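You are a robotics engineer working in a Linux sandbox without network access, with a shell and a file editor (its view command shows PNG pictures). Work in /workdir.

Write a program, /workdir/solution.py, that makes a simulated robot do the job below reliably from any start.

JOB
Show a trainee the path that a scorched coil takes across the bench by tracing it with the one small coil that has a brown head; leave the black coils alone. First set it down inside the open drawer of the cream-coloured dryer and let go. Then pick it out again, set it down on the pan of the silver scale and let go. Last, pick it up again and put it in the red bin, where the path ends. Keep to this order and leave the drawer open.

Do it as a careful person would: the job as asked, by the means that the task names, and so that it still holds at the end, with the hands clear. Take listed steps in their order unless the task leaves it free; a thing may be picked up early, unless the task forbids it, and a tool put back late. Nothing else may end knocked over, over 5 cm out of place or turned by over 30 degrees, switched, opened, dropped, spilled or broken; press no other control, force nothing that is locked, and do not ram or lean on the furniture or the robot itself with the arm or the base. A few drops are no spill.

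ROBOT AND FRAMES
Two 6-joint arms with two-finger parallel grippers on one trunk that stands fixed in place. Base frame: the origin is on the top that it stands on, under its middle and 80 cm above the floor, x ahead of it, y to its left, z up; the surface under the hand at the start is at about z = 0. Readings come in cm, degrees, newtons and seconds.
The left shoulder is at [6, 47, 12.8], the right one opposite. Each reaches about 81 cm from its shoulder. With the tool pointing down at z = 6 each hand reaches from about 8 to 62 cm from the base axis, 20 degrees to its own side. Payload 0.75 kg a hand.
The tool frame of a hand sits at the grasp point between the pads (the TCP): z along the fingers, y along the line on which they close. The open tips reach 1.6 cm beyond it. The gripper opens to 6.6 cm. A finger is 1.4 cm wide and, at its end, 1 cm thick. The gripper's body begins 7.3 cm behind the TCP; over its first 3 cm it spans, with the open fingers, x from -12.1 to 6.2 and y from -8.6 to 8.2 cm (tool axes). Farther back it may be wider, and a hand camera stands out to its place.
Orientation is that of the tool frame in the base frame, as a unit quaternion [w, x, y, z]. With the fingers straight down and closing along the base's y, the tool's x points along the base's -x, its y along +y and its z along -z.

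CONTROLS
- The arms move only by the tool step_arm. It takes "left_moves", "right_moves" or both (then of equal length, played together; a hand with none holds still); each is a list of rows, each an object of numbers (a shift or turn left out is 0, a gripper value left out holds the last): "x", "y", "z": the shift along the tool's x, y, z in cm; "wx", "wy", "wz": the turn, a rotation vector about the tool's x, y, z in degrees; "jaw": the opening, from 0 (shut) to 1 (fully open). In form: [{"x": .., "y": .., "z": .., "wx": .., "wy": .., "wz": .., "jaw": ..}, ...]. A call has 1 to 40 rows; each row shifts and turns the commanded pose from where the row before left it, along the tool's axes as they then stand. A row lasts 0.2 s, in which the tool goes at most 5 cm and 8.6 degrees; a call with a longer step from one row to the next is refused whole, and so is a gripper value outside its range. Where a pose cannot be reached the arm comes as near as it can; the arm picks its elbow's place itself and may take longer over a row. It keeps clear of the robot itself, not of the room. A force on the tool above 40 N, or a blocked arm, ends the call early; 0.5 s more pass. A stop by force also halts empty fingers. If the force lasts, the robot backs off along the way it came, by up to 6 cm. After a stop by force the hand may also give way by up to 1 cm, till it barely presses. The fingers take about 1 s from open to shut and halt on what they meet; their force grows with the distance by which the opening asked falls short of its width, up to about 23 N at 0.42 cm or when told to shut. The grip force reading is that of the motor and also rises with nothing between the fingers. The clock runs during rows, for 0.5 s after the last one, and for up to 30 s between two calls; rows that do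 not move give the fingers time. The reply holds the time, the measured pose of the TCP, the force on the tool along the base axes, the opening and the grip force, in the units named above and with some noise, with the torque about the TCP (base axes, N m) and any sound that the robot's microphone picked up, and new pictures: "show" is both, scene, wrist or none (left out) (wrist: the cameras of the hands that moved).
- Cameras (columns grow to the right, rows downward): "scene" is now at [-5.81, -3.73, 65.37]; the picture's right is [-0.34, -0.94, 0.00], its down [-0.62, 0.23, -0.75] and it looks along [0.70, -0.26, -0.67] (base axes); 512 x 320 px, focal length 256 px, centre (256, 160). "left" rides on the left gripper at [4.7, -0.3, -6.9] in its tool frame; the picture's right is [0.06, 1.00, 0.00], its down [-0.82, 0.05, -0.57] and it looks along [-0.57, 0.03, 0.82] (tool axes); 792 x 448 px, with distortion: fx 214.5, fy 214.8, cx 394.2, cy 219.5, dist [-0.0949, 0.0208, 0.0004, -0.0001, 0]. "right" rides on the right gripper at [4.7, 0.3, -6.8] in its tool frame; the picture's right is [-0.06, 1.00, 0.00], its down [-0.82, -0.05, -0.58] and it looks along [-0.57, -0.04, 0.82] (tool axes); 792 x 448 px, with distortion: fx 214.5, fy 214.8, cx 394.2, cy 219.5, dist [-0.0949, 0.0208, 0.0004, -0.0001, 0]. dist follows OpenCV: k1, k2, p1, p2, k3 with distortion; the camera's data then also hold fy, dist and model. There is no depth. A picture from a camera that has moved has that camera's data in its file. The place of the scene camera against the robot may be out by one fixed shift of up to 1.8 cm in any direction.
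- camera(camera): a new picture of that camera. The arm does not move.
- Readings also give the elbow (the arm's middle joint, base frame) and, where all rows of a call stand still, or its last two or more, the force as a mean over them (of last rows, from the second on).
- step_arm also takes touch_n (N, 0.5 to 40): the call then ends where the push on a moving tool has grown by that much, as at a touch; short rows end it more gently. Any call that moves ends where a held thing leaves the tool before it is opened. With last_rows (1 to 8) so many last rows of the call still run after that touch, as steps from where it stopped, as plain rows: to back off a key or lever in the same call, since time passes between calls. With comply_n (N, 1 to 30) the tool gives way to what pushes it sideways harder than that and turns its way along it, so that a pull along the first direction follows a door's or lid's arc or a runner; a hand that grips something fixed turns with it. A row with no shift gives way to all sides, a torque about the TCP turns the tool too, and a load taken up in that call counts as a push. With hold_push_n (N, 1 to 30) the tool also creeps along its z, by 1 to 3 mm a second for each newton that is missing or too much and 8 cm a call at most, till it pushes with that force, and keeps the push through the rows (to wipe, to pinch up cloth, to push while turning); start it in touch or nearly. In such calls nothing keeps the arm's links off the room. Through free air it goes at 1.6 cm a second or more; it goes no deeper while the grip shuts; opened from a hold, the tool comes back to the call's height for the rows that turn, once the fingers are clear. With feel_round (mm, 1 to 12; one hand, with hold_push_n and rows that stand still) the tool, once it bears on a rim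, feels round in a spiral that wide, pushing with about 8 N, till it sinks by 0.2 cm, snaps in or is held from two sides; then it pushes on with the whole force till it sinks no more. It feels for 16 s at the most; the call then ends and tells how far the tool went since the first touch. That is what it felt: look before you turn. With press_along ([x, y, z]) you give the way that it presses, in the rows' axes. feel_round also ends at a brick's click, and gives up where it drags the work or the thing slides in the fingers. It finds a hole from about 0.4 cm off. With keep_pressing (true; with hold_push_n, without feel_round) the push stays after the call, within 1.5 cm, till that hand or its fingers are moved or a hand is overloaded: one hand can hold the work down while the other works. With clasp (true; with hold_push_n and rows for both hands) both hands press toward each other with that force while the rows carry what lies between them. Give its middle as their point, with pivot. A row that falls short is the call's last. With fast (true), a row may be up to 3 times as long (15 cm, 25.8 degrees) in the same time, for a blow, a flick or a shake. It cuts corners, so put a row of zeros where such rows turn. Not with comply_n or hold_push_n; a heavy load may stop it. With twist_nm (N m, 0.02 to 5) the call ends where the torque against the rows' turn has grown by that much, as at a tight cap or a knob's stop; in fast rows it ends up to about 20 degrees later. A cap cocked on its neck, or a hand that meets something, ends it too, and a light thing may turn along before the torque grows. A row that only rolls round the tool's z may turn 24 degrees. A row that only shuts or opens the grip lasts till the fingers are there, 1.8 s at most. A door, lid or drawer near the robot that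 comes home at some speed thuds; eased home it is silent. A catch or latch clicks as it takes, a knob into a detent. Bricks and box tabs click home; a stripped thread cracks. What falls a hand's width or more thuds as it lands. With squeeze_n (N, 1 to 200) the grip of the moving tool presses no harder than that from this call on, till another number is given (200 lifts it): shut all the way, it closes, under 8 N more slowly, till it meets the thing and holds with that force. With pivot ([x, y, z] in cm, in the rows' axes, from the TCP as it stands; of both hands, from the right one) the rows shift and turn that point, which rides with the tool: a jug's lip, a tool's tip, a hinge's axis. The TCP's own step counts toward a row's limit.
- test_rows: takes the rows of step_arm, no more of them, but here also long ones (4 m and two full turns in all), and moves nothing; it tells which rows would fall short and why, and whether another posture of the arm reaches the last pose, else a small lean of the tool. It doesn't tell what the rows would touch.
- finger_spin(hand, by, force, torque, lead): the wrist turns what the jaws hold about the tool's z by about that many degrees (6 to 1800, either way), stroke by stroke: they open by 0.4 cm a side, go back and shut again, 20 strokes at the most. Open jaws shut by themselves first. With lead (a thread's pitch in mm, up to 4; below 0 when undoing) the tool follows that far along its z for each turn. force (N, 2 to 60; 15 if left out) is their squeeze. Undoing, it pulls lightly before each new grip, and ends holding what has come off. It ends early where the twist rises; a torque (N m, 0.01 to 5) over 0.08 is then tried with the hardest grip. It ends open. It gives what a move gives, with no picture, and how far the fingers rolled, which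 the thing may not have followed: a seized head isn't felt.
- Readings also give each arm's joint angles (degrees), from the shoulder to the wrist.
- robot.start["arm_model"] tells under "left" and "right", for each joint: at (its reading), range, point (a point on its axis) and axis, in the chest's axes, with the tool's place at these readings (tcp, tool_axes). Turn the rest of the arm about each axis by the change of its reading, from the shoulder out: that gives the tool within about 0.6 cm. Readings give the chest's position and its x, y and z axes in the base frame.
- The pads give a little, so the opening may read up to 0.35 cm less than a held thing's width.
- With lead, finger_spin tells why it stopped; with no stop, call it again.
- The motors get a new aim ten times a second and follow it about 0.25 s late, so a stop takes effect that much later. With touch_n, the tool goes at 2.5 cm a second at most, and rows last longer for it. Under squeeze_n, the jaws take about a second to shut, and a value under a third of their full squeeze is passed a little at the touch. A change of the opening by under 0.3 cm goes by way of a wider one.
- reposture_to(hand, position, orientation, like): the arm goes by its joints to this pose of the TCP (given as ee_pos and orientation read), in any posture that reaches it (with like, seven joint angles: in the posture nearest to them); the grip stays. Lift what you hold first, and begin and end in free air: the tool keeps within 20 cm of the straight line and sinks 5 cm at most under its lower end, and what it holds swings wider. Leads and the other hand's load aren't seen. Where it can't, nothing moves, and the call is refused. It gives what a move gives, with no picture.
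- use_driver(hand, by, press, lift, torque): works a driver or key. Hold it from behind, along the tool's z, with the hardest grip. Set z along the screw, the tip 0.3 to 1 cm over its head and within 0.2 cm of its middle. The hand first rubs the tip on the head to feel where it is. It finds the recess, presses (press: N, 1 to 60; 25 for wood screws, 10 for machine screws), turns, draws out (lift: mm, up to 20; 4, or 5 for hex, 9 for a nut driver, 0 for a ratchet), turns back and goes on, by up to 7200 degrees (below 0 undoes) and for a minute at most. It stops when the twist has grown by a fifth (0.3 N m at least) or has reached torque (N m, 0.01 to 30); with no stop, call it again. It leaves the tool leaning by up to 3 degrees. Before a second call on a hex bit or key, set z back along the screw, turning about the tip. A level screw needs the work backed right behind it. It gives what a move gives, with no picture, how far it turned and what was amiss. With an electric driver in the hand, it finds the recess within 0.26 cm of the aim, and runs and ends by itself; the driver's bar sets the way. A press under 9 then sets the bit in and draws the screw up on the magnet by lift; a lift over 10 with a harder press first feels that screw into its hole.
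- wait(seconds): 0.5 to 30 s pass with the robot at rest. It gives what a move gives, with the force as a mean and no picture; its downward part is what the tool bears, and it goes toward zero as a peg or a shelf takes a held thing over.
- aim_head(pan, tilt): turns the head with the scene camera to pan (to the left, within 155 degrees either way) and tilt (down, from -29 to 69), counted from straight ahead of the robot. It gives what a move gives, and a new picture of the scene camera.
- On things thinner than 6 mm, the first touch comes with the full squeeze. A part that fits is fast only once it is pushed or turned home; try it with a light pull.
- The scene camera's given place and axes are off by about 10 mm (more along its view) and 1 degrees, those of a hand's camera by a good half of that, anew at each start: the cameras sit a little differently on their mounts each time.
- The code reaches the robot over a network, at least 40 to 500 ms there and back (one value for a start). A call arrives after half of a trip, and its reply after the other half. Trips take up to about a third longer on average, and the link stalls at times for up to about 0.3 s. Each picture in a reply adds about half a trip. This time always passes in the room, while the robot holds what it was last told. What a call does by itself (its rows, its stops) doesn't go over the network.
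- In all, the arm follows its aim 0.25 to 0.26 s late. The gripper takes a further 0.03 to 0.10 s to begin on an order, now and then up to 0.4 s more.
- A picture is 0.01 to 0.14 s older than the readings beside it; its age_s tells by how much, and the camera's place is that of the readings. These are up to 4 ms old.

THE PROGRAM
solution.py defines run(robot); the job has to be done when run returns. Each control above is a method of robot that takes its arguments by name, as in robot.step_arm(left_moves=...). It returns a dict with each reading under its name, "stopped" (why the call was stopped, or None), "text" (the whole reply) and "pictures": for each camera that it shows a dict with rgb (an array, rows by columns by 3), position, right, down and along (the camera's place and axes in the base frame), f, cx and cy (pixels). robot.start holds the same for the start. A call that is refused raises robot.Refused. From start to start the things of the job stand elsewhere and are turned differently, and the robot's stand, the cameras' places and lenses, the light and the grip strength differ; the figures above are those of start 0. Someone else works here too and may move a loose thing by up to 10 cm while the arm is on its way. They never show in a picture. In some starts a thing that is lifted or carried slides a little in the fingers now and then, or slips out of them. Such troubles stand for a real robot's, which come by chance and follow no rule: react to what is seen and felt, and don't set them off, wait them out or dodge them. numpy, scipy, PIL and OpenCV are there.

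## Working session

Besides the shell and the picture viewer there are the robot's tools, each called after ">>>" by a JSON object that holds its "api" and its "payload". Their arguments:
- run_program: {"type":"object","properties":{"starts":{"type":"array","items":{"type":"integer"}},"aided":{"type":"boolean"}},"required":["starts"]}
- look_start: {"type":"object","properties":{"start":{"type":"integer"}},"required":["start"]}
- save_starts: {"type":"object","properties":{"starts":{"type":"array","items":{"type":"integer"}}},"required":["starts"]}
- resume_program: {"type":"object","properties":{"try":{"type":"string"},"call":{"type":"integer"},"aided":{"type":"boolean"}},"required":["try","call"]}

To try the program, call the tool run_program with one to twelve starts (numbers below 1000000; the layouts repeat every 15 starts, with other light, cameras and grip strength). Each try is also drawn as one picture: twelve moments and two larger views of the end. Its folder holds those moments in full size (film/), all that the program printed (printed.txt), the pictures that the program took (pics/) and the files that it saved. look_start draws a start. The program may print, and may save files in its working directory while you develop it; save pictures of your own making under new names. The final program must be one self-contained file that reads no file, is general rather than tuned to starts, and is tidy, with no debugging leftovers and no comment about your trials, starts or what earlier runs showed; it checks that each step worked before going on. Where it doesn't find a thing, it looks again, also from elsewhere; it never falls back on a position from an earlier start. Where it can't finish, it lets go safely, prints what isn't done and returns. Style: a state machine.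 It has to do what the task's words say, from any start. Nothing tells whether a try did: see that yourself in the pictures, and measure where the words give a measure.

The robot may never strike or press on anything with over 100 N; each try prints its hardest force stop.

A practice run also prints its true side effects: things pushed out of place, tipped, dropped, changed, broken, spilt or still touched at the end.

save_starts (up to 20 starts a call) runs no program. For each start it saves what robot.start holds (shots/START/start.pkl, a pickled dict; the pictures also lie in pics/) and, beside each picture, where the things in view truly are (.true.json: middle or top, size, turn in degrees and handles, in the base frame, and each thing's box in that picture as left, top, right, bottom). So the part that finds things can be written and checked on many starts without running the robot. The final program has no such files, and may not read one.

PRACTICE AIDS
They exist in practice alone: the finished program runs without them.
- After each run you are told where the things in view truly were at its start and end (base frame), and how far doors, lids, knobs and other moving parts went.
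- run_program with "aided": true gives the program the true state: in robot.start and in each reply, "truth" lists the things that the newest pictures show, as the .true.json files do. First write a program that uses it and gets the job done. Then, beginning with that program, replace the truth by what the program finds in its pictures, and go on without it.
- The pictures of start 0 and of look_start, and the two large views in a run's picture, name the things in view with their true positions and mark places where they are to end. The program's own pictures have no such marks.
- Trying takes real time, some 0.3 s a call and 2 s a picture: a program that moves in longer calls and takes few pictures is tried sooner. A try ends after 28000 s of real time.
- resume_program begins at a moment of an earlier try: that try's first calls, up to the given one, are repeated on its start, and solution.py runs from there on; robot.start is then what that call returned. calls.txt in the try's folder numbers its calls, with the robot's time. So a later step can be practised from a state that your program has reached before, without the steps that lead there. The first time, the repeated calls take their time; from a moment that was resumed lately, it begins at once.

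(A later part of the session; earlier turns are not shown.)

```bash
cd /workdir && cat dev/p6_job.py dev/p9_dev.py mk.sh dev/ev.py dev/ed.py; ls
```

```text
# ---------------------------------------------------------------- the job

HEAD_AIMS = ((-30, 55), (10, 55), (-65, 62), (-10, 40), (45, 62))
PARK_BEARINGS = (0, -25, 25)
SQUEEZE = 15
SURE_OF_COIL = 0.44
SURE_OF_HOLD = 0.30
SURE_OF_THING = 0.40
VISITS_PER_LEG = 6


class Job:
    """The state machine: each state is a method that returns the next state, or None at the end."""

    def __init__(self, robot):
        self.robot = robot
        self.arm = Arm(robot, SIDE)
        self.camera = HandCamera(self.arm)
        self.bench = Bench()
        self.leg = 0              # how many stations are done
        self.coil = None          # where the coil was last seen resting
        self.chosen = None        # how it is meant to lie in the hand
        self.hold = None          # how it lies in the hand while it is held
        self.released = False     # whether it has just been set down on the station
        self.leads = []           # poses at which to look for it
        self.misses = []          # tool poses from which a look or a grasp failed
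        self.surveys = 0
        self.visits = Counter()

    def run(self):
        state = self.clear_view
        while state:
            self.visits[self.leg, state] += 1
            if self.visits[self.leg, state] > VISITS_PER_LEG:
                state = self.give_up
            try:
                state = state()
            except (Halted, self.robot.Refused) as reason:
                print("A move ended early:", reason)
                state = self.recover

    # ------------------------------------------------------------ states

    def clear_view(self):
        """Raise the hands out of the head camera's view of the bench."""
        for arm in (Arm(self.robot, "left"), self.arm):
            if arm.tool.origin[1] < 30:
                start = stance_of(arm.tool, arm.side)
                raised = np.r_[start[0], min(start[1], 45), PARK[2] + 4, start[3], PARK[4:]]
                arm.travel([start, raised, PARK])
        return self.survey

    def park(self):
        """Move the hand aside for another survey, each time to another side."""
        self.move_to(pose_of(np.r_[PARK_BEARINGS[self.surveys % len(PARK_BEARINGS)], PARK[1:]], SIDE))
        return self.survey

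    def survey(self):
        """Find the things on the bench, and leads to the coil, with the head camera."""
        aims = HEAD_AIMS if self.surveys else HEAD_AIMS[:2]
        self.surveys += 1
        views = [View(self.robot.aim_head(pan=pan, tilt=tilt)["pictures"]["scene"]) for pan, tilt in aims]
        for kind in STATIONS + OBSTACLES:
            pose, match = max((search(view, kind) for view in views), key=lambda found: found[1])
            if match > SURE_OF_THING:
                self.bench.poses[kind] = levelled(pose)
        if not all(station in self.bench.poses for station in STATIONS):
            return self.park
        if self.hold:
            return self.carry
        fits = [found for view in views for found in search_coil(view, self.bench, COIL_FROM_AFAR, 1.5)]
        self.leads = []
        for pose, _ in sorted(fits, key=lambda found: -found[1]):
            if len(self.leads) < 3 and all(length(pose.origin - lead.origin) > 6 for lead in self.leads):
                self.leads.append(pose)
        if self.coil:
            self.leads += [self.upright_at(self.bench.poses[station].origin) for station in STATIONS]
        return self.find_coil

    def find_coil(self):
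        """Follow the leads with the hand's camera until it sees the coil."""
        while self.leads:
            lead = resting(self.leads.pop(0), self.bench)
            hold, _ = choose_hold(self.bench, lead, self.station, [])
            axes = self.arm.tool.axes if self.released else (lead @ hold.coil.inverse()).axes
            tried = []
            while len(tried) < 2:
                tried.append(choose_vantage(self.bench, lead.place(COIL_MIDDLE), 23, axes, self.balls(), tried))
                self.move_to(tried[-1])
                if self.sight_coil(lead):
                    return self.check
        return self.park

    def check(self):
        """Count a station as done if the coil has been set down on it."""
        released, self.released = self.released, False
        if (released or self.station is STATIONS[-1]) and self.on_station():
            print("The coil is in its place at the", self.station.name)
            self.leg, self.misses = self.leg + 1, []
        elif released:
            print("The coil has missed the", self.station.name)
            return self.park
        return self.approach if self.leg < len(STATIONS) else self.finish

    def approach(self):
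        """Choose a hold and bring the open fingers round the coil, steering by sight."""
        planned = self.coil
        self.chosen, cost = choose_hold(self.bench, resting(planned, self.bench), self.station, self.misses)
        if cost >= BARRED:
            print("There is no room for the hand at the coil")
            return self.look_again()
        self.arm.grip(self.chosen.opening)
        self.move_to(backed(self.coil @ self.chosen.coil.inverse(), HOVER + 2))
        for back, tolerance in ((HOVER, 0.6), (2, 0.3), (0, 0.25)):
            if not self.sight_coil(self.coil):
                self.misses.append(self.arm.tool)
                return self.look_again()
            if strides(self.coil, planned) > 2.5 or length(self.coil.origin - planned.origin) > 3:
                self.withdraw()
                return self.approach
            self.arm.settle(backed(self.coil @ self.chosen.coil.inverse(), back), tolerance)
        return self.grasp

    def grasp(self):
        """Close on the coil, lift it and make sure that it came along."""
        if not self.sight_coil(self.coil):
            self.misses.append(self.arm.tool)
            return self.look_again()
        hold = self.chosen.pinched(self.arm.tool.inverse() @ self.coil)
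        if length(hold.coil.origin - self.chosen.coil.origin) > 1.5:
            return self.look_again()
        self.arm.grip(0, squeeze_n=SQUEEZE)
        self.hold = hold
        if abs(self.arm.opening - hold.grip.width) < 0.45:
            self.arm.nudge(5 * Z)
            if self.holding():
                return self.carry
        self.misses.append(self.arm.tool)
        return self.lost

    def carry(self):
        """Take the coil to where the hand's camera sees the station, and measure both afresh."""
        tried = []
        for _ in range(4):
            before = self.bench.poses[self.station]
            placing, _ = choose_placing(self.bench, self.station, self.hold)
            axes = (before @ placing @ self.hold.coil.inverse()).axes
            x0, x1, *_, top = self.station.boxes[0]
            point = before.place([(x0 + x1) / 2, 0, top + 1])
            vantage = choose_vantage(self.bench, point, 28, axes, self.balls(), tried)
            self.move_to(vantage)
            if not self.sight_hold():
                return self.lost
            if not self.locate_station():
                tried.append(vantage)
            elif length(self.bench.poses[self.station].origin - before.origin) < 5:
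                return self.set_down
        return self.park

    def set_down(self):
        """Lower the coil onto the station until it rests there, and let go."""
        placing, cost = choose_placing(self.bench, self.station, self.hold)
        if cost >= BARRED:
            print("The", self.station.name, "is out of the hand's reach")
            return self.give_up
        planned = self.bench.poses[self.station] @ placing @ self.hold.coil.inverse()
        self.move_to(planned.moved(6 * Z))
        if not self.sight_hold():
            return self.lost
        if not self.locate_station():
            return self.carry
        goal = self.bench.poses[self.station] @ placing @ self.hold.coil.inverse()
        if length(goal.origin - planned.origin) > 3 or strides(goal, planned) > 1.5:
            return self.set_down
        if not self.lower(goal):
            self.arm.nudge(8 * Z)
            return self.carry if self.holding() else self.lost
        self.leads, self.released = [self.arm.tool @ self.hold.coil], True
        self.let_go()
        return self.find_coil

    def lost(self):
        """The coil is not properly in the hand: look for it underneath."""
        print("The coil is not in the hand")
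        self.leads = [self.upright_at(self.arm.tool.origin), self.coil]
        self.let_go()
        return self.find_coil

    def recover(self):
        """Go on after a move that ended early."""
        self.arm.rest(4)
        if self.hold and not self.holding():
            return self.lost
        self.misses.append(self.arm.tool)
        self.arm.nudge(5 * Z)
        if self.hold:
            return self.carry
        return self.look_again() if self.coil else self.park

    def finish(self):
        with suppress(Halted, self.robot.Refused):
            self.move_to(pose_of(PARK, SIDE))
        print("The path is traced")

    def give_up(self):
        """Put the coil back where it was picked up, clear the hand and say what is left."""
        with suppress(Halted, self.robot.Refused):
            if self.hold:
                goal = self.coil @ self.hold.coil.inverse()
                self.move_to(goal.moved(6 * Z))
                self.lower(goal)
        with suppress(Halted, self.robot.Refused):
            if self.hold:
                self.let_go()
            self.withdraw()
        print("Not done:", ", ".join("the coil to the " + station.name for station in STATIONS[self.leg:]))

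    # ------------------------------------------------------------ seeing

    @property
    def station(self):
        return STATIONS[self.leg]

    def upright_at(self, point):
        """An upright coil on the highest floor under a point."""
        floor = max(height for height in self.bench.floor_heights()
                    if height == 0 or self.bench.distance(point * FLAT + (height - 0.1) * Z) < 0)
        return Pose(point * FLAT + (floor - COIL_BAR[4]) * Z, np.eye(3))

    def look_again(self):
        self.withdraw()
        self.leads.insert(0, self.coil)
        return self.find_coil

    def sight_coil(self, guess):
        """Take a picture; True if it shows the coil resting somewhere."""
        self.camera.look()
        fits = search_coil(self.camera.view, self.bench, COIL_CLOSE_UP, 4.5, guess)
        if fits and fits[0][1] > SURE_OF_COIL:
            self.coil = fits[0][0]
            return True
        return False

    def sight_hold(self):
        """Take a picture and follow the coil if it has slid in the fingers; False if it is gone."""
        self.camera.look()
        if not self.holding():
            return False
        coil, match = search_held(self.camera.view_in_tool_frame(), self.hold)
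        change = coil @ self.hold.coil.inverse()
        slid = length(coil.origin - self.hold.coil.origin) > 0.8 or length(rotation_vector(change.axes)) > 4
        if slid and match > SURE_OF_HOLD:
            self.hold = replace(self.hold, coil=coil)
        return True

    def locate_station(self):
        """Find the station in the last picture; as it stands level, it shows how the hand is tilted."""
        before = self.bench.poses[self.station]
        pose, _ = search_near(self.camera.view, self.station, before)
        if self.camera.view.support(self.station.outline, pose) < SURE_OF_THING:
            return False
        yaw = wrap(heading(before.axes[:, 0]) - heading(pose.axes[:, 0]))
        unmoved = length(pose.origin - before.origin) < 4 and abs(yaw) < 10
        correction = self.arm.calibrate(swing(pose.axes[:, 2], Z) + yaw * Z, (1.2, 1.2, 2 if unmoved else 1000))
        pivot = self.arm.tool.origin
        self.bench.poses[self.station] = levelled(Pose(pivot, correction) @ pose.moved(-pivot))
        return True

    def on_station(self):
        if length((self.coil.origin - self.bench.poses[self.station].origin) * FLAT) > 15:
            return False
        self.locate_station()
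        coil = self.bench.poses[self.station].inverse() @ self.coil
        above_floor = coil.origin[2] + lowest(coil.axes) - self.station.floors[0][5]
        return margin(self.station, coil) > -0.5 and abs(above_floor) < 1.5

    def holding(self):
        return self.arm.opening > 0.12

    # ------------------------------------------------------------ handling

    def balls(self):
        return self.hold.balls() if self.hold else hand_balls(self.arm.opening)

    def move_to(self, goal):
        loaded = self.hold is not None
        self.arm.travel(self.bench.route(self.arm.tool, goal, SIDE, self.balls(), loaded), 0.7 if loaded else 1)

    def withdraw(self):
        """Draw the fingers back and up, clear of the coil."""
        self.arm.nudge(3 * Z - 4 * self.arm.tool.axes[:, 2])

    def lower(self, goal):
        """Lower the hand until the coil rests; False if it does not, or does so too high up."""
        self.arm.settle(goal.moved(3.5 * Z), 0.3)
        self.arm.settle(goal.moved(1.3 * Z), 0.3, rounds=1)
        rests = self.arm.sink(goal.origin[2] - 5)
        return rests and self.holding() and self.arm.tool.origin[2] < goal.origin[2] + 1.5

    def let_go(self):
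        opening, self.hold = self.hold.release, None
        self.arm.grip(opening)
        self.withdraw()


def run(robot):
    Job(robot).run()


# ---- development wrapper
import pickle, time as _time
np.set_printoptions(precision=1, suppress=True, linewidth=170)
_EV = []
def _f(p):
    return f"{p.origin} yaw {heading(p.axes[:,0]):.0f} tilt {angle_between(p.axes[:,2],Z):.0f}"
def _truth(job):
    for t in job.arm.reply.get('truth', []):
        if t['name'] == 'coil part' and t['centre'][2] < 25 and t['centre'][1] < 30: return f"TRUE {t['centre']} {t['yaw']} {t.get('tilt')}"
    return ''
def _rec(job, what, **kw):
    r = job.arm.reply
    _EV.append(dict(what=what, reply=r, offsets=job.arm.offsets.copy(), mount=(job.camera.mount.origin, job.camera.mount.axes),
        bench={k.name: (p.origin, p.axes) for k, p in job.bench.poses.items()}, **kw))
_LOG = []
def say(*a):
    _LOG.append(' '.join(str(x) for x in a))
def _wrap():
    for name in 'clear_view park survey find_coil check approach grasp carry set_down lost recover finish give_up'.split():
        def make(f, name):
            def g(self):
                say(f"== {name} leg {self.leg} t {self.arm.reply['time']} call {_N[0]} stance {stance_of(self.arm.tool,SIDE)} op {self.arm.opening} {_truth(self)}")
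                _SEQ.append(name); _JOB[:] = [self]
                return f(self)
            g.__name__ = name
            return g
        setattr(Job, name, make(getattr(Job, name), name))
    G = globals()
    def spy(name, show):
        f = G[name]
        def g(*a, **k):
            r = f(*a, **k); show(r, *a, **k); return r
        G[name] = g
    def coil(r, view, bench, parts, slack, known=None):
        say(f'  search_coil #{len(_EV)}', [f"{m:.2f}" for _, m in r], _f(r[0][0]) if r else '', r[0][0].place(COIL_MIDDLE+[0,0,.7]) if r else '', _truth(_JOB[0]) if slack > 2 else '')
        if slack > 2: _rec(_JOB[0], 'coil', known=known and (known.origin, known.axes), fits=[(p.origin, p.axes, m) for p, m in r])
    spy('search_coil', coil)
    spy('search', lambda r, view, kind: say('  search', kind.name, f"{r[1]:.2f}", r[0] and _f(r[0])))
    spy('choose_vantage', lambda r, *a: say('  vantage', stance_of(r, SIDE)))
    def hold(r, bench, coil, station, misses):
        p, c = choose_placing(bench, station, r[0])
        say('  hold', r[0].grip.width, f"{r[0].opening:.1f} cost {r[1]:.1f}", stance_of(coil @ r[0].coil.inverse(), SIDE), f"-> {c:.1f} tilt {angle_between(p.axes[:,2],Z):.0f}", stance_of(bench.poses[station] @ p @ r[0].coil.inverse(), SIDE))
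    spy('choose_hold', hold)
    def near(r, view, kind, before):
        job = _JOB[0]
        say(f"  locate #{len(_EV)} {kind.name} {r[1]:.2f} sup {view.support(kind.outline,r[0]):.2f} {_f(r[0])} lean {swing(r[0].axes[:,2],Z)} was {_f(before)} offsets {job.arm.offsets}")
        _rec(job, 'locate', station=kind.name, fit=(r[0].origin, r[0].axes, r[1]))
    spy('search_near', near)
    def held(p, view, hold):
        job = _JOB[0]; b = hold.coil
        say(f"  held #{len(_EV)} {p[1]:.2f} {p[0].origin} was {b.origin} turn {rotation_vector(p[0].axes @ b.axes.T)} now {_f(job.arm.tool @ p[0])} old {_f(job.arm.tool @ b)}", _truth(job))
        _rec(job, 'held', known=(b.origin, b.axes), fit=(p[0].origin, p[0].axes, p[1]))
    spy('search_held', held)
    st = Arm.step
    def step(self, rows, **o):
        c = self.command; _N[0] += 1
        try: st(self, rows, **o)
        finally: say(f"      step n={len(rows)} t {self.reply['time']} at {np.round(self.reading.origin,2).tolist()} err {np.round(self.reading.origin-c.origin,2).tolist()} rot {rotation_vector(self.reading.axes@c.axes.T)} F {self.reply[self.side+'_contact_force']} op {self.opening}", self.reply['stopped'] or '', [(k, v) for k, v in self.reply.items() if 'sound' in k or 'heard' in k or 'reach' in k] or '')
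    Arm.step = step
_SEQ, _JOB, _N = [], [], [0]
_wrap()
def _hook(job): pass
#HOOK
def run(robot):
    t0 = _time.time(); job = Job(robot); heads = []
    aim = robot.aim_head
    class Proxy:
        def __getattr__(s, k): return getattr(robot, k)
        def aim_head(s, **k):
            _N[0] += 1; r = aim(**k); heads.append(r); return r
    job.robot = Proxy(); _hook(job)
    try: job.run()
    finally:
        print(' '.join(s[:4] for s in _SEQ), f"| {job.arm.reply['time']} s, real {_time.time()-t0:.0f}")
        open('trace.txt', 'w').write('\n'.join(_LOG))
        pickle.dump(dict(start=robot.start, heads=heads, events=_EV), open('log.pkl', 'wb'))
#!/bin/bash
# ./mk.sh -> dev/all.py only; ./mk.sh dev -> solution with wrapper; ./mk.sh final -> clean solution
cd /workdir/dev && cat p1_core.py p2_things.py p3_arm.py p4_find.py p5_plan.py p6_job.py > all.py
[ "$1" = dev ] && cat all.py p9_dev.py > ../solution.py
[ "$1" = final ] && cp all.py ../solution.py
true
import sys,time;sys.path.insert(0,'/workdir/dev')
from vis import *
from all import *
from util import tile
np.set_printoptions(precision=1,suppress=True,linewidth=170)
KINDS={k.name:k for k in (*STATIONS,*OBSTACLES,ROBOT)}
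class R: pass
COIL_OUTLINE=np.vstack(COIL_CLOSE_UP)
def load(run): return pickle.load(open(glob.glob(f'/workdir/runs/{run}*/log.pkl')[0] if '_' not in run else f'/workdir/runs/{run}/log.pkl','rb'))
def setup(e):
    r=R();r.start=e['reply'];arm=Arm(r,'right');arm.offsets=e['offsets'] if 'offsets' in e else np.linalg.lstsq(joint_axes(arm.reading,'right'),rotation_vector(e['tilt']),rcond=None)[0]
    cam=HandCamera.__new__(HandCamera);cam.arm=arm;cam.mount=Pose(*e['mount'])
    v=View(e['reply']['pictures']['right']);v.camera=cam.mount;cam.hide_fingers(v,arm.opening)
    v.camera,v.pivot,v.sway=arm.tool@cam.mount,arm.tool.origin,3.
    cam.view=v;B=Bench();B.poses.update({KINDS[k]:Pose(*p) for k,p in e['bench'].items()})
    return arm,cam,v,B,e['reply']['pictures']['right']['rgb']
def show(e,k=1,gain=1):
    arm,cam,v,B,rgb=setup(e);rgb=np.uint8(np.clip(rgb*float(gain),0,255));im=None;t=e['what']
    if e['what']=='coil':
        for i,f in enumerate(e['fits'][:1]): im=draw(v,rgb,COIL_OUTLINE,Pose(*f[:2]),k,im)
        t+=' '+' '.join(f'{f[2]:.2f}' for f in e['fits'])
    elif e['what']=='held':
        im=draw(v,rgb,COIL_OUTLINE,arm.tool@Pose(*e['fit'][:2]),k);t+=f" {e['fit'][2]:.2f}"
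    else:
        im=draw(v,rgb,KINDS[e['station']].outline,Pose(*e['fit'][:2]),k);t+=f" {e['fit'][2]:.2f}"
    if im is None: im=cv2.resize(rgb[:,:,::-1],None,fx=k,fy=k)
    return label(im,f"t{e['reply']['time']} "+t)
if __name__=='__main__':
    L=load(sys.argv[1]);E=L['events']
    if len(sys.argv)==2:
        for i,e in enumerate(E): print(i,e['what'],e['reply']['time'])
    else:
        idx=[int(a) for a in sys.argv[2:]]
        tile([show(E[i]) for i in idx],2,'m1')
def sub(f,a,b,n=1):
    f='/workdir/dev/'+f;s=open(f).read();assert s.count(a)>=1,(f,a);assert n==0 or s.count(a)==n,(f,a,s.count(a));open(f,'w').write(s.replace(a,b))
def between(f,a,b,new):
    f='/workdir/dev/'+f;s=open(f).read();i=s.index(a);j=s.index(b,i) if b else len(s);open(f,'w').write(s[:i]+new+s[j:])
coil.txt
dev
mk.sh
pics
runs
shots
show_truth.py
solution.py
start0
t1.py
t10.py
t11.py
t12.py
t13.py
t14.py
t15.py
t16.py
t17.py
t18.py
t19.py
t2.py
t20.py
t21.py
t22.py
t23.py
t24.py
t25.py
t26.py
t27.py
t28.py
t29.py
t3.py
t30.py
t4.py
t5.py
t6.py
t7.py
t8.py
t9.py
```

```bash
cd /workdir && cat t30.py dev/vis.py | head -80; ls runs | tail -14; grep -v '^      step' runs/010_start0/trace.txt | cut -c1-220; cat coil.txt | head -30
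```

```text
import sys;sys.path.insert(0,'dev')
from ev import *
E=load(sys.argv[1])['events'];ims=[]
for i in map(int,sys.argv[2:]):
    e=E[i];arm,cam,v,B,rgb=setup(e);rgb=np.uint8(np.clip(rgb*1.4,0,255))
    if e['what']=='held': p=arm.tool@Pose(*e['fit'][:2]);m=e['fit'][2]
    elif e['fits']: p=Pose(*e['fits'][0][:2]);m=e['fits'][0][2]
    else: p=Pose(*e['known']);m=0
    r=max(45,v.focal[0]*4.5/length(p.origin-v.camera.origin));c=p.place(COIL_MIDDLE)
    ims+=[label(crop(v,draw(v,rgb,COIL_OUTLINE,p,3),c,r,3,390),f'#{i} {m:.2f}')]
tile(ims,3,'m1')
from util import *
def draw(view,rgb,outline,pose,k=1,im=None,col=(0,255,255)):
    if im is None: im=cv2.resize(np.ascontiguousarray(rgb[:,:,::-1]),None,fx=k,fy=k,interpolation=cv2.INTER_CUBIC)
    eye=pose.local(view.camera.origin)
    m,r,f,b=outline[:,:12].reshape(-1,4,3).swapaxes(0,1)
    v=(((eye-m)*f).sum(1)>0)!=(((eye-m)*b).sum(1)>0)
    a=(view.project(pose.place(m-r*.3))+.5)*k-.5;e=(view.project(pose.place(m+r*.3))+.5)*k-.5
    for p,q in zip(a[v],e[v]):
        if np.abs(p).max()<1e4: cv2.line(im,tuple(np.int32(p*16)),tuple(np.int32(q*16)),col,1,cv2.LINE_AA,4)
    return im
def crop(view,im,point,r,k,size=None):
    c=(view.project(point)+.5)*k
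    o=cv2.getRectSubPix(im,(int(2*r*k),int(2*r*k)),(float(c[0]),float(c[1])))
    return o if size is None else cv2.resize(o,(size,size),interpolation=cv2.INTER_AREA)
def label(im,t):
    cv2.putText(im,t,(3,13),0,0.42,(0,0,0),3);cv2.putText(im,t,(3,13),0,0.42,(0,255,255),1);return im
009_start9
010_start0
010_start11
010_start12
010_start13
010_start2
010_start31
010_start33
010_start35
010_start4
010_start6
010_start7
010_start8
011_start8
== clear_view leg 0 t 0.0 call 0 stance [ 25.3  27.9  28.4 -25.3  -0.    0.5] op 6.59 TRUE [29.2, -22.0, 3.4] 73.0 0
== survey leg 0 t 4.7 call 2 stance [ -0.1  34.7  42.4  -0.1   0.5 -45.5] op 6.59 TRUE [29.2, -22.0, 3.4] 73.0 0
  search dryer's drawer 0.63 [ 34.4 -47.6  -0.4] yaw 0 tilt 0
  search dryer's drawer 0.53 [ 33.1 -47.9  -0.5] yaw 0 tilt 0
  search scale 0.53 [ 59.6 -24.    0.1] yaw -0 tilt 0
  search scale 0.49 [ 58.3 -24.3  -0.4] yaw 1 tilt 0
  search red bin 0.75 [46.5  2.  -0.3] yaw -138 tilt 1
  search red bin 0.76 [45.3  1.5 -0.6] yaw 42 tilt 0
  search green bin 0.69 [73.1  1.4  0.6] yaw 89 tilt 2
  search green bin 0.67 [72.5  1.1 -0.4] yaw 89 tilt 1
  search press 0.58 [28.7 19.6 -0.2] yaw -0 tilt 1
  search press 0.56 [27.3 19.1 -0.2] yaw 1 tilt 0
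  search_coil #0 ['0.60', '0.57', '0.36'] [ 28.8 -18.7   5.4] yaw 77 tilt 3 [ 28.4 -20.5   3.3] 
  search_coil #0 ['0.66', '0.39'] [ 27.6 -19.    5. ] yaw 76 tilt 1 [ 27.1 -20.9   3. ] 
== find_coil leg 0 t 4.7 call 4 stance [ -0.1  34.7  42.4  -0.1   0.5 -45.5] op 6.59 TRUE [29.2, -22.0, 3.4] 73.0 0
  hold 0.6 3.8 cost 0.8 [ 52.8  35.2   6.3 -66.9 -13.8  -5.9] -> 0.1 tilt 0 [  2.7  28.2   8.9  -2.6  -0.7 -15. ]
  vantage [ 54.8  31.6  18.4 -48.9 -11.3  -9.9]
  search_coil #0 ['0.56', '0.33'] [ 29.6 -20.4   5.4] yaw 71 tilt 0 [ 29.  -22.2   3.5] TRUE [29.2, -22.0, 3.4] 73.0 0
== check leg 0 t 30.3 call 6 stance [ 54.7  31.6  18.8 -48.9 -11.6 -10.3] op 6.59 TRUE [29.2, -22.0, 3.4] 73.0 0
== approach leg 0 t 30.3 call 6 stance [ 54.7  31.6  18.8 -48.9 -11.6 -10.3] op 6.59 TRUE [29.2, -22.0, 3.4] 73.0 0
  hold 0.6 3.8 cost 0.8 [ 48.8  35.5   6.3 -67.9 -13.9  -5.6] -> 0.1 tilt 0 [  2.7  28.2   8.9  -2.6  -0.7 -15. ]
  search_coil #1 ['0.52', '0.28'] [ 29.5 -20.3   5.9] yaw 72 tilt 2 [ 29.  -22.1   3.8] TRUE [29.2, -22.0, 3.4] 73.0 0
  search_coil #2 ['0.55'] [ 29.8 -20.4   5.6] yaw 71 tilt 1 [ 29.2 -22.2   3.5] TRUE [29.2, -22.0, 3.4] 73.0 0
  search_coil #3 ['0.54', '0.31'] [ 30.  -20.3   5.4] yaw 72 tilt 2 [ 29.3 -22.1   3.4] TRUE [29.2, -22.0, 3.4] 73.0 0
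== grasp leg 0 t 51.9 call 14 stance [ 48.4  35.7   6.5 -66.7 -12.3  -6.7] op 3.8 TRUE [29.2, -22.0, 3.4] 73.0 0
  search_coil #4 ['0.55', '0.31'] [ 29.9 -20.3   5.7] yaw 70 tilt 1 [ 29.2 -22.1   3.7] TRUE [29.2, -22.0, 3.4] 73.0 0
== carry leg 0 t 58.8 call 17 stance [ 48.1  35.4  10.1 -66.4 -12.3  -4.8] op 0.59 TRUE [29.0, -22.4, 7.2] 74.0 1
  vantage [ -1.5  23.9  24.    1.6   0.4 -14. ]
  held #5 0.33 [-0.1  0.   1. ] was [0.1 0.  0.7] turn [ 1.3 -0.   0.8] now [ 30.3 -47.6  22.4] yaw 89 tilt 1 old [ 30.  -47.6  22.7] yaw 90 tilt 1 TRUE [30.0, -49.7, 20.7] 91.0 2
  locate #6 dryer's drawer 0.43 sup 0.59 [ 35.4 -48.8  -0.3] yaw -2 tilt 0 lean [ 0.4  0.3 -0. ] was [ 34.4 -47.6  -0.4] yaw 0 tilt 0 offsets [0. 0. 0. 0. 0.]
== set_down leg 0 t 63.9 call 19 stance [ -1.5  23.9  23.4   3.3   1.3 -13. ] op 0.59 TRUE [30.0, -49.7, 20.7] 91.0 2
  held #7 0.30 [-0.   0.   0.6] was [0.1 0.  0.7] turn [-0.2  0.2  0.8] now [ 35.4 -46.4  14.5] yaw 89 tilt 1 old [ 35.3 -46.4  14.3] yaw 89 tilt 1 TRUE [35.2, -48.5, 12.4] 90.0 1
  locate #8 dryer's drawer 0.40 sup 0.59 [ 35.5 -48.6   0.1] yaw -0 tilt 1 lean [-1.1 -1.   0. ] was [ 35.3 -48.5  -0.3] yaw -0 tilt 0 offsets [ 1.1  0.1  0.5  0.1 -0.9]
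== find_coil leg 0 t 95.1 call 35 stance [  0.3  28.5  14.6  -0.5  -0.4 -12.4] op 3.17 TRUE [35.8, -48.9, 6.4] 90.0 0
  hold 0.6 3.8 cost 0.0 [  0.4  29.6   9.3  -0.7  -0.2 -20. ] -> 0.0 tilt 0 [  0.4  29.3   9.3  -0.7  -0.3 -20. ]
  vantage [ -3.4  27.8  21.5   3.2   0.4 -12.4]
  search_coil #9 ['0.60', '0.58'] [ 36.  -46.7   8.5] yaw 88 tilt 1 [ 35.9 -48.6   6.5] TRUE [35.8, -48.9, 6.4] 90.0 0
== check leg 0 t 101.2 call 37 stance [ -3.2  27.8  20.8   3.2   0.7 -11.4] op 3.17 TRUE [35.8, -48.9, 6.4] 90.0 0
  locate #10 dryer's drawer 0.45 sup 0.57 [ 35.5 -48.6  -0.1] yaw -1 tilt 1 lean [ 1.4  0.  -0. ] was [ 35.6 -48.7   0.1] yaw -0 tilt 0 offsets [ 0.9 -0.1  0.  -0.1 -1. ]
== approach leg 1 t 101.2 call 37 stance [ -3.2  27.8  20.8   3.4   1.2 -11.4] op 3.17 TRUE [35.8, -48.9, 6.4] 90.0 0
  hold 0.6 3.8 cost 0.0 [  0.7  29.6   9.2  -2.2  -1.  -25. ] -> 0.0 tilt 0 [ 25.1  57.7   8.1   4.7   2.  -24.9]
  search_coil #11 ['0.66', '0.51', '0.50', '0.39'] [ 35.9 -46.7   8.5] yaw 90 tilt 2 [ 35.8 -48.6   6.4] TRUE [35.8, -48.9, 6.4] 90.0 0
  search_coil #12 ['0.64', '0.48', '0.47', '0.37'] [ 36.1 -46.8   8.3] yaw 90 tilt 2 [ 36.1 -48.6   6.2] TRUE [35.8, -48.9, 6.4] 90.0 0
  search_coil #13 ['0.69'] [ 35.9 -46.9   8.6] yaw 90 tilt 2 [ 35.9 -48.8   6.5] TRUE [35.8, -48.9, 6.4] 90.0 0
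== grasp leg 1 t 131.8 call 45 stance [  0.4  29.6   9.6  -0.7   1.9 -24.9] op 3.79 TRUE [35.8, -48.9, 6.4] 90.0 0
  search_coil #14 ['0.63'] [ 36.  -46.9   8.5] yaw 90 tilt 2 [ 36.  -48.8   6.5] TRUE [35.8, -48.9, 6.4] 90.0 0
== carry leg 1 t 139.6 call 48 stance [  0.3  29.3  13.4  -0.8   2.1 -23.6] op 0.57 TRUE [35.5, -48.8, 10.4] 91.0 2
  vantage [ 23.   48.3  22.    6.9   3.  -25.2]
  held #15 0.58 [-0.2  0.   1.1] was [ 0. -0.  1.] turn [0.7 1.6 0.6] now [ 51.  -28.   21.5] yaw 119 tilt 1 old [ 50.8 -28.1  21.4] yaw 120 tilt 0 TRUE [51.8, -29.8, 19.4] 120.0 2
  locate #16 scale 0.58 sup 0.58 [ 60.4 -24.9   0. ] yaw 0 tilt 1 lean [ 0.1 -1.1  0. ] was [ 59.6 -24.    0.1] yaw -0 tilt 0 offsets [ 1.  -0.1  0.6 -0.1 -1.2]
== set_down leg 1 t 149.6 call 54 stance [ 22.8  48.2  22.4   6.9   3.  -25.9] op 0.57 TRUE [51.8, -29.8, 19.4] 120.0 2
  held #17 0.57 [-0.1 -0.   1. ] was [ 0. -0.  1.] turn [-0.3  0.8 -0.3] now [ 60.  -23.2  13.2] yaw 105 tilt 1 old [ 59.9 -23.2  13.1] yaw 105 tilt 0 TRUE [60.4, -25.1, 11.1] 106.0 2
  locate #18 scale 0.44 sup 0.61 [ 60.7 -25.3  -0. ] yaw -1 tilt 2 lean [-1.6 -1.5  0. ] was [ 60.5 -25.    0.1] yaw 0 tilt 0 offsets [ 0.8 -0.3  0.5 -0.2 -1.4]
== find_coil leg 1 t 177.7 call 72 stance [ 23.4  57.   11.8  -9.5  -4.1 -22.5] op 3.19 TRUE [61.0, -25.3, 5.2] 105.0 0
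  hold 0.6 3.8 cost 0.0 [ 23.4  59.    8.   -8.9  -3.9 -24.7] -> 0.0 tilt 0 [ 23.4  58.8   8.   -8.8  -3.8 -24.7]
  vantage [ 22.3  54.2  19.6  -8.4  -3.7 -22.6]
  search_coil #19 ['0.56', '0.52'] [ 61.5 -23.    6.1] yaw 104 tilt 2 [ 61.9 -24.9   4.1] TRUE [61.0, -25.3, 5.2] 105.0 0
== check leg 1 t 182.3 call 74 stance [ 22.4  54.4  17.6  -8.   -3.7 -20.7] op 3.19 TRUE [61.0, -25.3, 5.2] 105.0 0
  locate #20 scale 0.41 sup 0.50 [ 60.9 -25.3   0.1] yaw 1 tilt 4 lean [-3.7 -0.2  0. ] was [ 60.8 -25.4   0. ] yaw -0 tilt 0 offsets [ 0.5 -0.4  0.1 -0.3 -1.9]
== approach leg 2 t 182.3 call 74 stance [ 22.4  54.4  17.6  -8.   -4.6 -20.3] op 3.19 TRUE [61.0, -25.3, 5.2] 105.0 0
  hold 0.6 3.8 cost 0.0 [ 23.5  60.    6.2  -9.6  -4.2 -24.7] -> 0.0 tilt 0 [ 52.7  61.8   6.1   4.3   1.9 -24.9]
  search_coil #21 ['0.60', '0.51'] [ 61.1 -23.5   6.8] yaw 103 tilt 2 [ 61.5 -25.4   4.8] TRUE [61.0, -25.3, 5.2] 105.0 0
  search_coil #22 ['0.62', '0.42'] [ 60.8 -23.5   7.1] yaw 104 tilt 2 [ 61.2 -25.4   5.1] TRUE [61.0, -25.3, 5.2] 105.0 0
  search_coil #23 ['0.66', '0.48'] [ 60.7 -23.5   7.2] yaw 104 tilt 1 [ 61.2 -25.4   5.2] TRUE [61.0, -25.3, 5.2] 105.0 0
== grasp leg 2 t 202.2 call 82 stance [ 23.3  59.1   8.2  -9.3  -4.2 -23.6] op 3.8 TRUE [61.0, -25.3, 5.2] 105.0 0
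  search_coil #24 ['0.67', '0.54'] [ 60.6 -23.5   7.2] yaw 105 tilt 0 [ 61.1 -25.4   5.2] TRUE [61.0, -25.3, 5.2] 105.0 0
== carry leg 2 t 209.0 call 85 stance [ 23.1  59.1  10.7  -9.2  -4.3 -21.4] op 0.59 TRUE [60.8, -25.6, 7.9] 104.0 3
  vantage [ 50.1  54.5  20.1   7.    2.9 -23.8]
  held #25 0.42 [-0.2 -0.   1.3] was [0.1 0.  1. ] turn [0.8 3.9 0.3] now [41.7 -4.5 17.3] yaw 146 tilt 6 old [41.5 -4.9 17.4] yaw 147 tilt 2 TRUE [42.9, -6.0, 15.2] 147.0 3
  locate #26 red bin 0.65 sup 0.68 [47.1  0.6  0.2] yaw 41 tilt 2 lean [ 2.3 -0.1  0. ] was [45.3  1.5 -0.6] yaw 42 tilt 0 offsets [ 0.1 -0.3 -0.6 -0.  -2.2]
== set_down leg 2 t 215.2 call 88 stance [ 49.9  54.8  18.4   7.1   3.2 -22.3] op 0.59 TRUE [42.9, -6.0, 15.2] 147.0 3
  held #27 0.45 [0.2 0.  0.7] was [0.1 0.  1. ] turn [ 0.8 -1.6 -0.2] now [45.5  1.5 11.9] yaw 146 tilt 2 old [45.6  1.6 11.8] yaw 146 tilt 0 TRUE [47.2, 0.4, 9.6] 146.0 2
  locate #28 red bin 0.65 sup 0.72 [47.1  0.7  0.2] yaw 43 tilt 1 lean [ 0.5 -0.5  0. ] was [47.2  0.8  0.3] yaw 42 tilt 0 offsets [-0.  -0.6 -0.2 -0.2 -2.4]
== find_coil leg 2 t 242.5 call 105 stance [ 51.1  60.6  10.4   6.9   3.1 -21.3] op 3.2 TRUE [47.6, 0.3, 3.8] 148.0 0
  hold 0.6 3.8 cost 0.0 [ 51.1  62.5   6.6   6.6   2.9 -24.8] -> 0.0 tilt 0 [ 51.   62.3   6.8   6.4   2.8 -24.8]
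  vantage [ 48.6  58.6  18.3   9.4   4.  -21.1]
  search_coil #29 ['0.55'] [46.2  1.8  5.5] yaw 146 tilt 1 [47.8  0.7  3.5] TRUE [47.6, 0.3, 3.8] 148.0 0
== check leg 2 t 247.8 call 107 stance [ 48.7  58.6  15.9   9.1   3.6 -18.7] op 3.2 TRUE [47.6, 0.3, 3.8] 148.0 0
  locate #30 red bin 0.73 sup 0.75 [47.1  0.8  0.2] yaw 42 tilt 1 lean [-0.5 -0.3  0. ] was [47.1  0.8  0.2] yaw 42 tilt 0 offsets [-0.2 -0.7 -0.2 -0.4 -2.4]
== finish leg 3 t 247.8 call 107 stance [ 48.7  58.6  15.9   9.2   3.5 -18.6] op 3.2 TRUE [47.6, 0.3, 3.8] 148.0 0
0 [0.52 0.57 0.6  0.55 0.51 0.59 0.63 0.61 0.5  0.56 0.58 0.64 0.44 0.5  0.56 0.52 0.53 0.59 0.64 0.63] 0.575
1 [0.54 0.59 0.62 0.56 0.51 0.6  0.64 0.62 0.51 0.59 0.61 0.68 0.46 0.52 0.59 0.56 0.55 0.6  0.67 0.66] 0.583
2 [0.54 0.59 0.62 0.57 0.51 0.6  0.64 0.63 0.51 0.59 0.61 0.68 0.46 0.52 0.6  0.56 0.55 0.6  0.67 0.67] 0.586
3 [0.54 0.59 0.62 0.57 0.51 0.6  0.64 0.63 0.51 0.59 0.61 0.68 0.46 0.52 0.6  0.56 0.55 0.6  0.67 0.67] 0.587
{'l': 2.3, 'w': 0.35, 'h': 1.3, 'rx': 1.95, 'rt': 0.322, 'rw': 0.94, 'rh': 1.392}
3/22 [-0.34  0.18 -0.07] [ 1.11  2.03 -0.92] 0.54
3/23 [-0.45  0.17  0.06] [ 0.74  1.49 -0.35] 0.6
3/24 [-0.23 -0.02 -0.31] [1.15 2.45 0.63] 0.62
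3/25 [-0.1  -0.22 -0.57] [0.13 4.43 0.3 ] 0.56
5/22 [-0.53  1.34  0.15] [4.15 1.92 0.18] 0.51
5/23 [-0.6  1.1  0.3] [4.72 1.94 0.51] 0.6
5/24 [-0.52  0.95  0.15] [4.64 2.24 0.04] 0.64
5/25 [-1.6   0.75 -0.06] [4.75 4.51 0.78] 0.63
7/22 [ 0.08 -0.73  0.04] [-1.35 -1.09 -4.76] 0.51
7/23 [ 0.2  -0.79  0.19] [-1.43 -0.31 -3.04] 0.59
7/24 [ 0.26 -0.84  0.07] [-0.72  0.1  -3.14] 0.61
7/25 [ 0.53 -0.65 -0.37] [-1.01  0.33 -3.41] 0.68
9/22 [ 0.06 -0.39  0.07] [-3.02 -3.59  7.45] 0.46
9/23 [ 0.09 -0.21  0.02] [-3.38 -3.53  7.37] 0.52
9/24 [ 0.11 -0.1   0.28] [-3.71 -1.92  5.76] 0.6
9/25 [0.67 0.14 0.2 ] [-2.87 -1.67  6.44] 0.56
11/22 [-0.44  0.13  0.89] [ 1.68 -3.16  1.09] 0.56
11/23 [-0.22  0.27  0.23] [ 1.47 -2.96 -0.53] 0.61
11/24 [-0.33  0.28  0.46] [ 1.46 -3.3  -0.26] 0.67
11/25 [-0.25  0.48  0.21] [ 1.95 -1.25  0.26] 0.67
```

```bash
cd /workdir && ls runs/011_start8; cat runs/011_start8/printed.txt | head; grep -n -A45 '== set_down leg 2' runs/010_start4/trace.txt | cut -c1-200 | head -90
```

```text
calls.txt
film
film.png
pics
printed.txt
solution.py
held 94.0 [35.71, -46.91, 9.06] 0.6 [0.7, 1.1, 10.4] [([35.3, -48.9, 6.4], 90.0, 1)]
open 95.4 [35.66, -46.89, 8.9] 3.17 [-0.5, 0.3, 4.3] [([35.3, -49.0, 6.4], 90.0, 0)]
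wait 97.0 [35.63, -46.89, 8.85] 3.17 [-0.1, -0.2, 3.2] [([35.3, -49.0, 6.4], 90.0, 1)]
back 97.9 [34.94, -46.98, 8.74] 3.17 [5.4, -0.8, -7.4] [([34.6, -49.1, 6.4], 90.0, 12)]
back 98.7 [34.48, -46.95, 9.61] 3.17 [1.2, -1.1, -10.1] [([31.8, -49.2, 3.7], 91.0, 84)]
back 99.5 [34.35, -46.92, 10.62] 3.17 [1.5, -1.4, -10.1] [([31.8, -49.2, 3.7], 91.0, 84)]
back 100.3 [34.05, -46.82, 11.56] 3.17 [1.5, -1.7, -9.8] [([31.8, -49.2, 3.7], 91.0, 84)]
158:== set_down leg 2 t 227.9 call 89 stance [ 82.4  54.4  18.7  30.8  15.8 -27.1] op 0.6 TRUE [14.9, 7.9, 15.5] -157.0 1
159-      step n=6 t 232.2 at [6.93, 16.13, 17.76] err [0.22, -0.23, -0.94] rot [-1.2 -0.6  0.1] F [-3.4, -31.4, -9.9] op 0.6  
160-      step n=3 t 233.6 at [6.99, 16.22, 11.18] err [0.28, -0.14, -1.72] rot [-2.1 -0.8  0.1] F [2.5, 19.0, 4.0] op 0.6  
161-      step n=1 t 234.5 at [6.97, 16.21, 11.14] err [0.26, -0.15, -1.76] rot [-2.1 -0.8  0.1] F [2.2, 17.1, 4.1] op 0.6  
162-  held #27 0.43 [ 0.1 -0.   1.1] was [-0.1  0.   0.9] turn [-0.2 -1.6 -0.2] now [ 6.8 16.6 10.2] yaw -157 tilt 1 old [ 6.8 16.7 10.4] yaw -158 tilt 2 TRUE [8.7, 17.1, 8.0] -157.0 2
163-  locate #28 red bin 0.61 sup 0.72 [ 8.3 17.3  0.3] yaw 157 tilt 1 lean [-1.  -0.7  0. ] was [ 8.3 17.7  0.4] yaw 157 tilt 0 offsets [-0.  -1.2 -0.6  0.1 -1.4]
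164-      step n=1 t 237.6 at [6.62, 15.84, 8.91] err [0.12, -0.24, -3.14] rot [-3.4 -0.8  0.2] F [2.2, 28.9, -0.9] op 0.6  
165-      step n=1 t 238.5 at [6.54, 15.93, 10.2] err [-0.1, -0.24, -3.23] rot [-3.3 -0.5  0.2] F [3.4, 22.0, -1.2] op 0.6  
166-      step n=2 t 239.6 at [6.78, 16.0, 9.22] err [-0.08, -0.16, -2.1] rot [-2.2 -0.4  0.2] F [1.6, 20.1, 2.5] op 0.6  
167-      step n=4 t 241.1 at [6.79, 15.87, 8.92] err [-0.07, -0.29, -2.25] rot [-2.2 -0.4  0.2] F [1.3, 20.6, 1.1] op 0.6  
168-      step n=4 t 242.7 at [6.8, 15.86, 8.93] err [-0.06, -0.3, -2.09] rot [-2.2 -0.4  0.2] F [1.8, 10.1, -0.2] op 0.6  
169-      step n=4 t 244.2 at [6.83, 15.88, 8.85] err [-0.03, -0.28, -2.02] rot [-2.2 -0.4  0.2] F [1.4, 19.3, 1.4] op 0.6  
170-      step n=4 t 245.7 at [6.84, 15.93, 8.86] err [-0.02, -0.23, -1.86] rot [-2.  -0.4  0.2] F [-0.1, 11.9, 0.4] op 0.6  
171-      step n=4 t 247.2 at [6.85, 15.91, 8.85] err [-0.01, -0.25, -1.72] rot [-2.  -0.5  0.1] F [1.3, 15.0, 2.0] op 0.6  
172-      step n=6 t 249.1 at [6.85, 16.14, 15.51] err [-0.01, -0.02, -3.06] rot [-3.2 -0.3  0.2] F [-0.7, -6.6, -9.0] op 0.6  
173-== carry leg 2 t 249.1 call 101 stance [ 89.2  63.1  15.5  23.   12.6 -29.3] op 0.6 TRUE [8.5, 17.2, 12.4] -158.0 1
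174-  vantage [ 83.4  54.9  19.8  29.1  15.4 -27.7]
175-      step n=6 t 251.5 at [12.37, 7.73, 17.65] err [0.02, 0.23, -2.15] rot [-2.2 -0.1  0.4] F [3.5, 20.8, 2.3] op 0.6  
176-      step n=1 t 252.4 at [12.39, 7.66, 17.58] err [0.04, 0.16, -2.22] rot [-2.2 -0.2  0.4] F [3.2, 20.9, 2.0] op 0.6  
177-  held #29 0.48 [-0.  -0.   0.9] was [-0.1  0.   0.9] turn [-0.1  0.7  0.4] now [12.2  8.1 16.8] yaw -157 tilt 3 old [12.2  8.2 16.8] yaw -157 tilt 2 TRUE [14.1, 8.6, 14.4] -157.0 2
178-  locate #30 red bin 0.59 sup 0.61 [ 8.2 17.6  0.2] yaw 157 tilt 1 lean [ 0.6  0.6 -0. ] was [ 8.3 17.2  0.3] yaw 157 tilt 0 offsets [ 0.  -1.  -0.8  0.1 -1.3]
179:== set_down leg 2 t 252.4 call 103 stance [ 83.3  55.   17.6  29.4  15.3 -25.6] op 0.6 TRUE [14.1, 8.6, 14.4] -157.0 2
180-      step n=6 t 257.4 at [6.88, 15.98, 16.93] err [0.28, -0.34, -0.65] rot [-1.1 -0.5  0. ] F [-3.0, -29.8, -9.3] op 0.6  
181-      step n=3 t 258.7 at [6.93, 16.13, 12.06] err [0.33, -0.19, -0.62] rot [-1.  -0.8 -0. ] F [1.2, 9.4, 5.2] op 0.6  
182-      step n=1 t 259.6 at [6.92, 16.11, 11.97] err [0.32, -0.21, -0.71] rot [-1.  -0.8 -0. ] F [0.6, -1.5, 2.9] op 0.6  
183-  held #31 0.39 [0.3 0.1 0.6] was [-0.1  0.   0.9] turn [-0.2 -2.8 -0.3] now [ 6.8 16.1 11.3] yaw -158 tilt 2 old [ 6.7 16.6 11.2] yaw -158 tilt 1 TRUE [8.6, 17.1, 8.9] -158.0 1
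184-  locate #32 red bin 0.60 sup 0.72 [ 8.3 17.3  0.3] yaw 157 tilt 2 lean [-1.  -1.2  0. ] was [ 8.2 17.6  0.2] yaw 157 tilt 0 offsets [-0.  -1.2 -0.6  0.2 -1.4]
185-      step n=2 t 263.2 at [6.53, 15.99, 9.38] err [0.07, -0.22, -1.54] rot [-1.7 -0.8 -0.1] F [1.2, 16.9, 3.0] op 0.6  
186-      step n=1 t 264.1 at [6.68, 15.96, 9.34] err [-0.03, -0.26, -2.42] rot [-2.4 -0.8  0. ] F [-0.1, 6.3, -3.1] op 0.6  
187-      step n=1 t 265.0 at [6.78, 15.95, 8.46] err [-0.03, -0.31, -1.97] rot [-2.5 -0.7  0.4] F [2.3, 20.2, 2.3] op 0.6  
188-      step n=4 t 266.5 at [6.79, 15.93, 8.28] err [-0.02, -0.33, -2.0] rot [-2.5 -0.7  0.4] F [2.2, 20.6, 0.9] op 0.6  
189-      step n=4 t 268.0 at [6.81, 15.96, 8.29] err [-0.0, -0.3, -1.84] rot [-2.2 -0.7  0.4] F [1.4, 12.5, 1.6] op 0.6  
190-      step n=4 t 269.5 at [6.82, 15.96, 8.29] err [0.01, -0.3, -1.69] rot [-2.2 -0.7  0.4] F [0.4, 7.9, 1.2] op 0.6  
191-      step n=4 t 271.0 at [6.86, 16.04, 8.34] err [0.05, -0.22, -1.49] rot [-2.  -0.8  0.2] F [0.4, 6.8, 0.5] op 0.6  
192-      step n=4 t 272.5 at [6.86, 16.06, 8.34] err [0.05, -0.2, -1.34] rot [-1.9 -0.7  0.3] F [0.1, 6.0, 1.8] op 0.6  
193-      step n=6 t 274.4 at [6.78, 16.21, 14.48] err [-0.03, -0.05, -3.2] rot [-3.3 -0.5  0.3] F [-0.6, -6.9, -9.1] op 0.6  
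194-== carry leg 2 t 274.4 call 115 stance [ 89.3  63.2  14.5  23.   12.7 -28.3] op 0.6 TRUE [8.4, 17.2, 11.3] -158.0 0
195-  vantage [ 83.4  54.9  19.7  28.8  15.3 -27.8]
196-      step n=6 t 276.8 at [12.27, 7.99, 17.59] err [-0.07, 0.44, -2.13] rot [-2.5 -0.3  0. ] F [4.1, 21.8, 2.9] op 0.6  
197-      step n=1 t 277.7 at [12.29, 7.96, 17.58] err [-0.05, 0.41, -2.14] rot [-2.6 -0.4  0.1] F [2.7, 17.3, 0.3] op 0.6  
198-  held #33 0.50 [-0.  0.  1.] was [-0.1  0.   0.9] turn [0.2 1.4 0.1] now [12.1  8.4 16.8] yaw -158 tilt 4 old [12.1  8.5 16.8] yaw -158 tilt 3 TRUE [14.0, 8.8, 14.4] -158.0 2
199-  locate #34 red bin 0.60 sup 0.62 [ 8.3 17.5  0.2] yaw 157 tilt 1 lean [-0.4  0.7  0. ] was [ 8.4 17.3  0.3] yaw 157 tilt 0 offsets [-0.1 -1.  -0.8  0.3 -1.6]
200:== set_down leg 2 t 277.7 call 117 stance [ 83.5  55.3  17.6  28.6  14.7 -25.1] op 0.6 TRUE [14.0, 8.8, 14.4] -158.0 2
201-      step n=6 t 282.7 at [6.75, 15.98, 16.79] err [0.13, -0.22, -0.79] rot [-1.3 -0.6 -0.1] F [-2.4, -29.7, -8.7] op 0.6  
202-      step n=3 t 284.0 at [6.79, 16.09, 12.01] err [0.17, -0.11, -0.58] rot [-1.2 -0.6  0.1] F [1.8, 10.8, 6.1] op 0.6  
203-      step n=1 t 284.9 at [6.77, 16.05, 11.95] err [0.15, -0.15, -0.64] rot [-1.2 -0.6  0.1] F [1.3, 9.2, 5.5] op 0.6  
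204-  held #35 0.39 [-0.1  0.   1.1] was [-0.1  0.   0.9] turn [-0.2  2.1  0.1] now [ 6.5 16.6 11.1] yaw -158 tilt 3 old [ 6.6 16.6 11.2] yaw -158 tilt 1 TRUE [8.5, 17.0, 8.8] -158.0 1
205-  locate #36 red bin 0.59 sup 0.71 [ 8.3 17.1  0.4] yaw 158 tilt 1 lean [-0.2 -0.7  0. ] was [ 8.2 17.5  0.1] yaw 157 tilt 0 offsets [-0.  -1.  -0.7  0.4 -1.5]
206-      step n=2 t 288.1 at [6.49, 15.82, 9.41] err [-0.13, -0.16, -1.57] rot [-1.8 -0.7  0.4] F [1.2, 17.1, 3.0] op 0.6  
207-      step n=1 t 289.0 at [6.78, 15.73, 9.32] err [-0.13, -0.26, -2.59] rot [-2.8 -0.7  0.6] F [-1.3, -0.6, -4.4] op 0.6  
208-      step n=1 t 289.9 at [6.82, 15.87, 8.56] err [-0.09, -0.22, -2.17] rot [-2.7 -0.5  0.4] F [1.9, 21.5, 1.0] op 0.6  
209-      step n=4 t 291.4 at [6.86, 15.87, 8.45] err [-0.05, -0.22, -2.13] rot [-2.6 -0.6  0.3] F [1.8, 20.0, 0.7] op 0.6  
210-      step n=4 t 292.9 at [6.89, 15.78, 8.27] err [-0.02, -0.31, -2.16] rot [-2.7 -0.6  0.3] F [1.7, 20.6, 1.9] op 0.6  
211-      step n=4 t 294.4 at [6.84, 15.78, 8.1] err [-0.07, -0.31, -2.18] rot [-2.5 -0.7  0.5] F [2.9, 21.7, 1.3] op 0.6  
212-      step n=4 t 295.9 at [6.85, 15.82, 8.12] err [-0.06, -0.27, -2.01] rot [-2.3 -0.7  0.4] F [1.3, 17.7, 1.1] op 0.6  
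213-      step n=4 t 297.4 at [6.88, 15.83, 8.13] err [-0.03, -0.26, -1.85] rot [-2.3 -0.6  0.4] F [2.1, 14.8, 1.4] op 0.6  
214-      step n=2 t 298.9 at [6.93, 15.81, 7.84] err [0.02, -0.28, -2.14] rot [-2.1 -0.6  0.3] F [0.7, 3.6, -3.3] op 3.19  
215-      step n=5 t 300.7 at [7.54, 13.96, 13.05] err [-0.19, -0.15, -3.3] rot [-3.5 -0.5  0.4] F [-1.2, -3.4, -8.6] op 3.19  
216-== find_coil leg 2 t 300.7 call 130 stance [ 88.6  61.   13.1  23.9  13.1 -28.2] op 3.19 TRUE [8.4, 17.0, 3.8] -157.0 0
217-  hold 0.6 3.8 cost 0.2 [ 89.3  63.    6.6  23.5  10.  -22.9] -> 0.4 tilt 0 [ 89.4  63.    7.   23.5  10.  -22.9]
218-  vantage [ 84.7  57.8  17.4  27.8  14.9 -27.3]
219-      step n=2 t 305.6 at [11.26, 10.81, 14.99] err [-0.04, 0.21, -2.36] rot [-2.2 -0.3  0.2] F [3.0, 22.2, 1.6] op 3.19  
220-      step n=1 t 306.5 at [11.27, 10.69, 14.99] err [-0.03, 0.09, -2.36] rot [-2.4 -0.4  0.1] F [4.5, 21.0, 1.8] op 3.19  
221-  search_coil #37 ['0.63', '0.42', '0.31'] [ 6.4 16.9  5.8] yaw -161 tilt 2 [ 8.3 17.5  3.8] TRUE [8.4, 17.0, 3.8] -157.0 0
222-== check leg 2 t 306.5 call 132 stance [ 84.8  57.9  15.   27.7  14.3 -24.9] op 3.19 TRUE [8.4, 17.0, 3.8] -157.0 0
223-  locate #38 red bin 0.69 sup 0.68 [ 8.3 17.4  0.2] yaw 157 tilt 1 lean [-0.4 -0.4  0. ] was [ 8.3 17.1  0.4] yaw 158 tilt 0 offsets [-0.2 -0.9 -0.8  0.4 -1.5]
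224-== finish leg 3 t 306.5 call 132 stance [ 84.8  57.9  15.   27.8  14.3 -24.8] op 3.19 TRUE [8.4, 17.0, 3.8] -157.0 0
225-      step n=27 t 318.0 at [41.42, -46.95, 41.19] err [0.42, 0.05, -0.81] rot [-0.   1.1  0.3] F [2.4, 2.2, -5.5] op 3.19  
```

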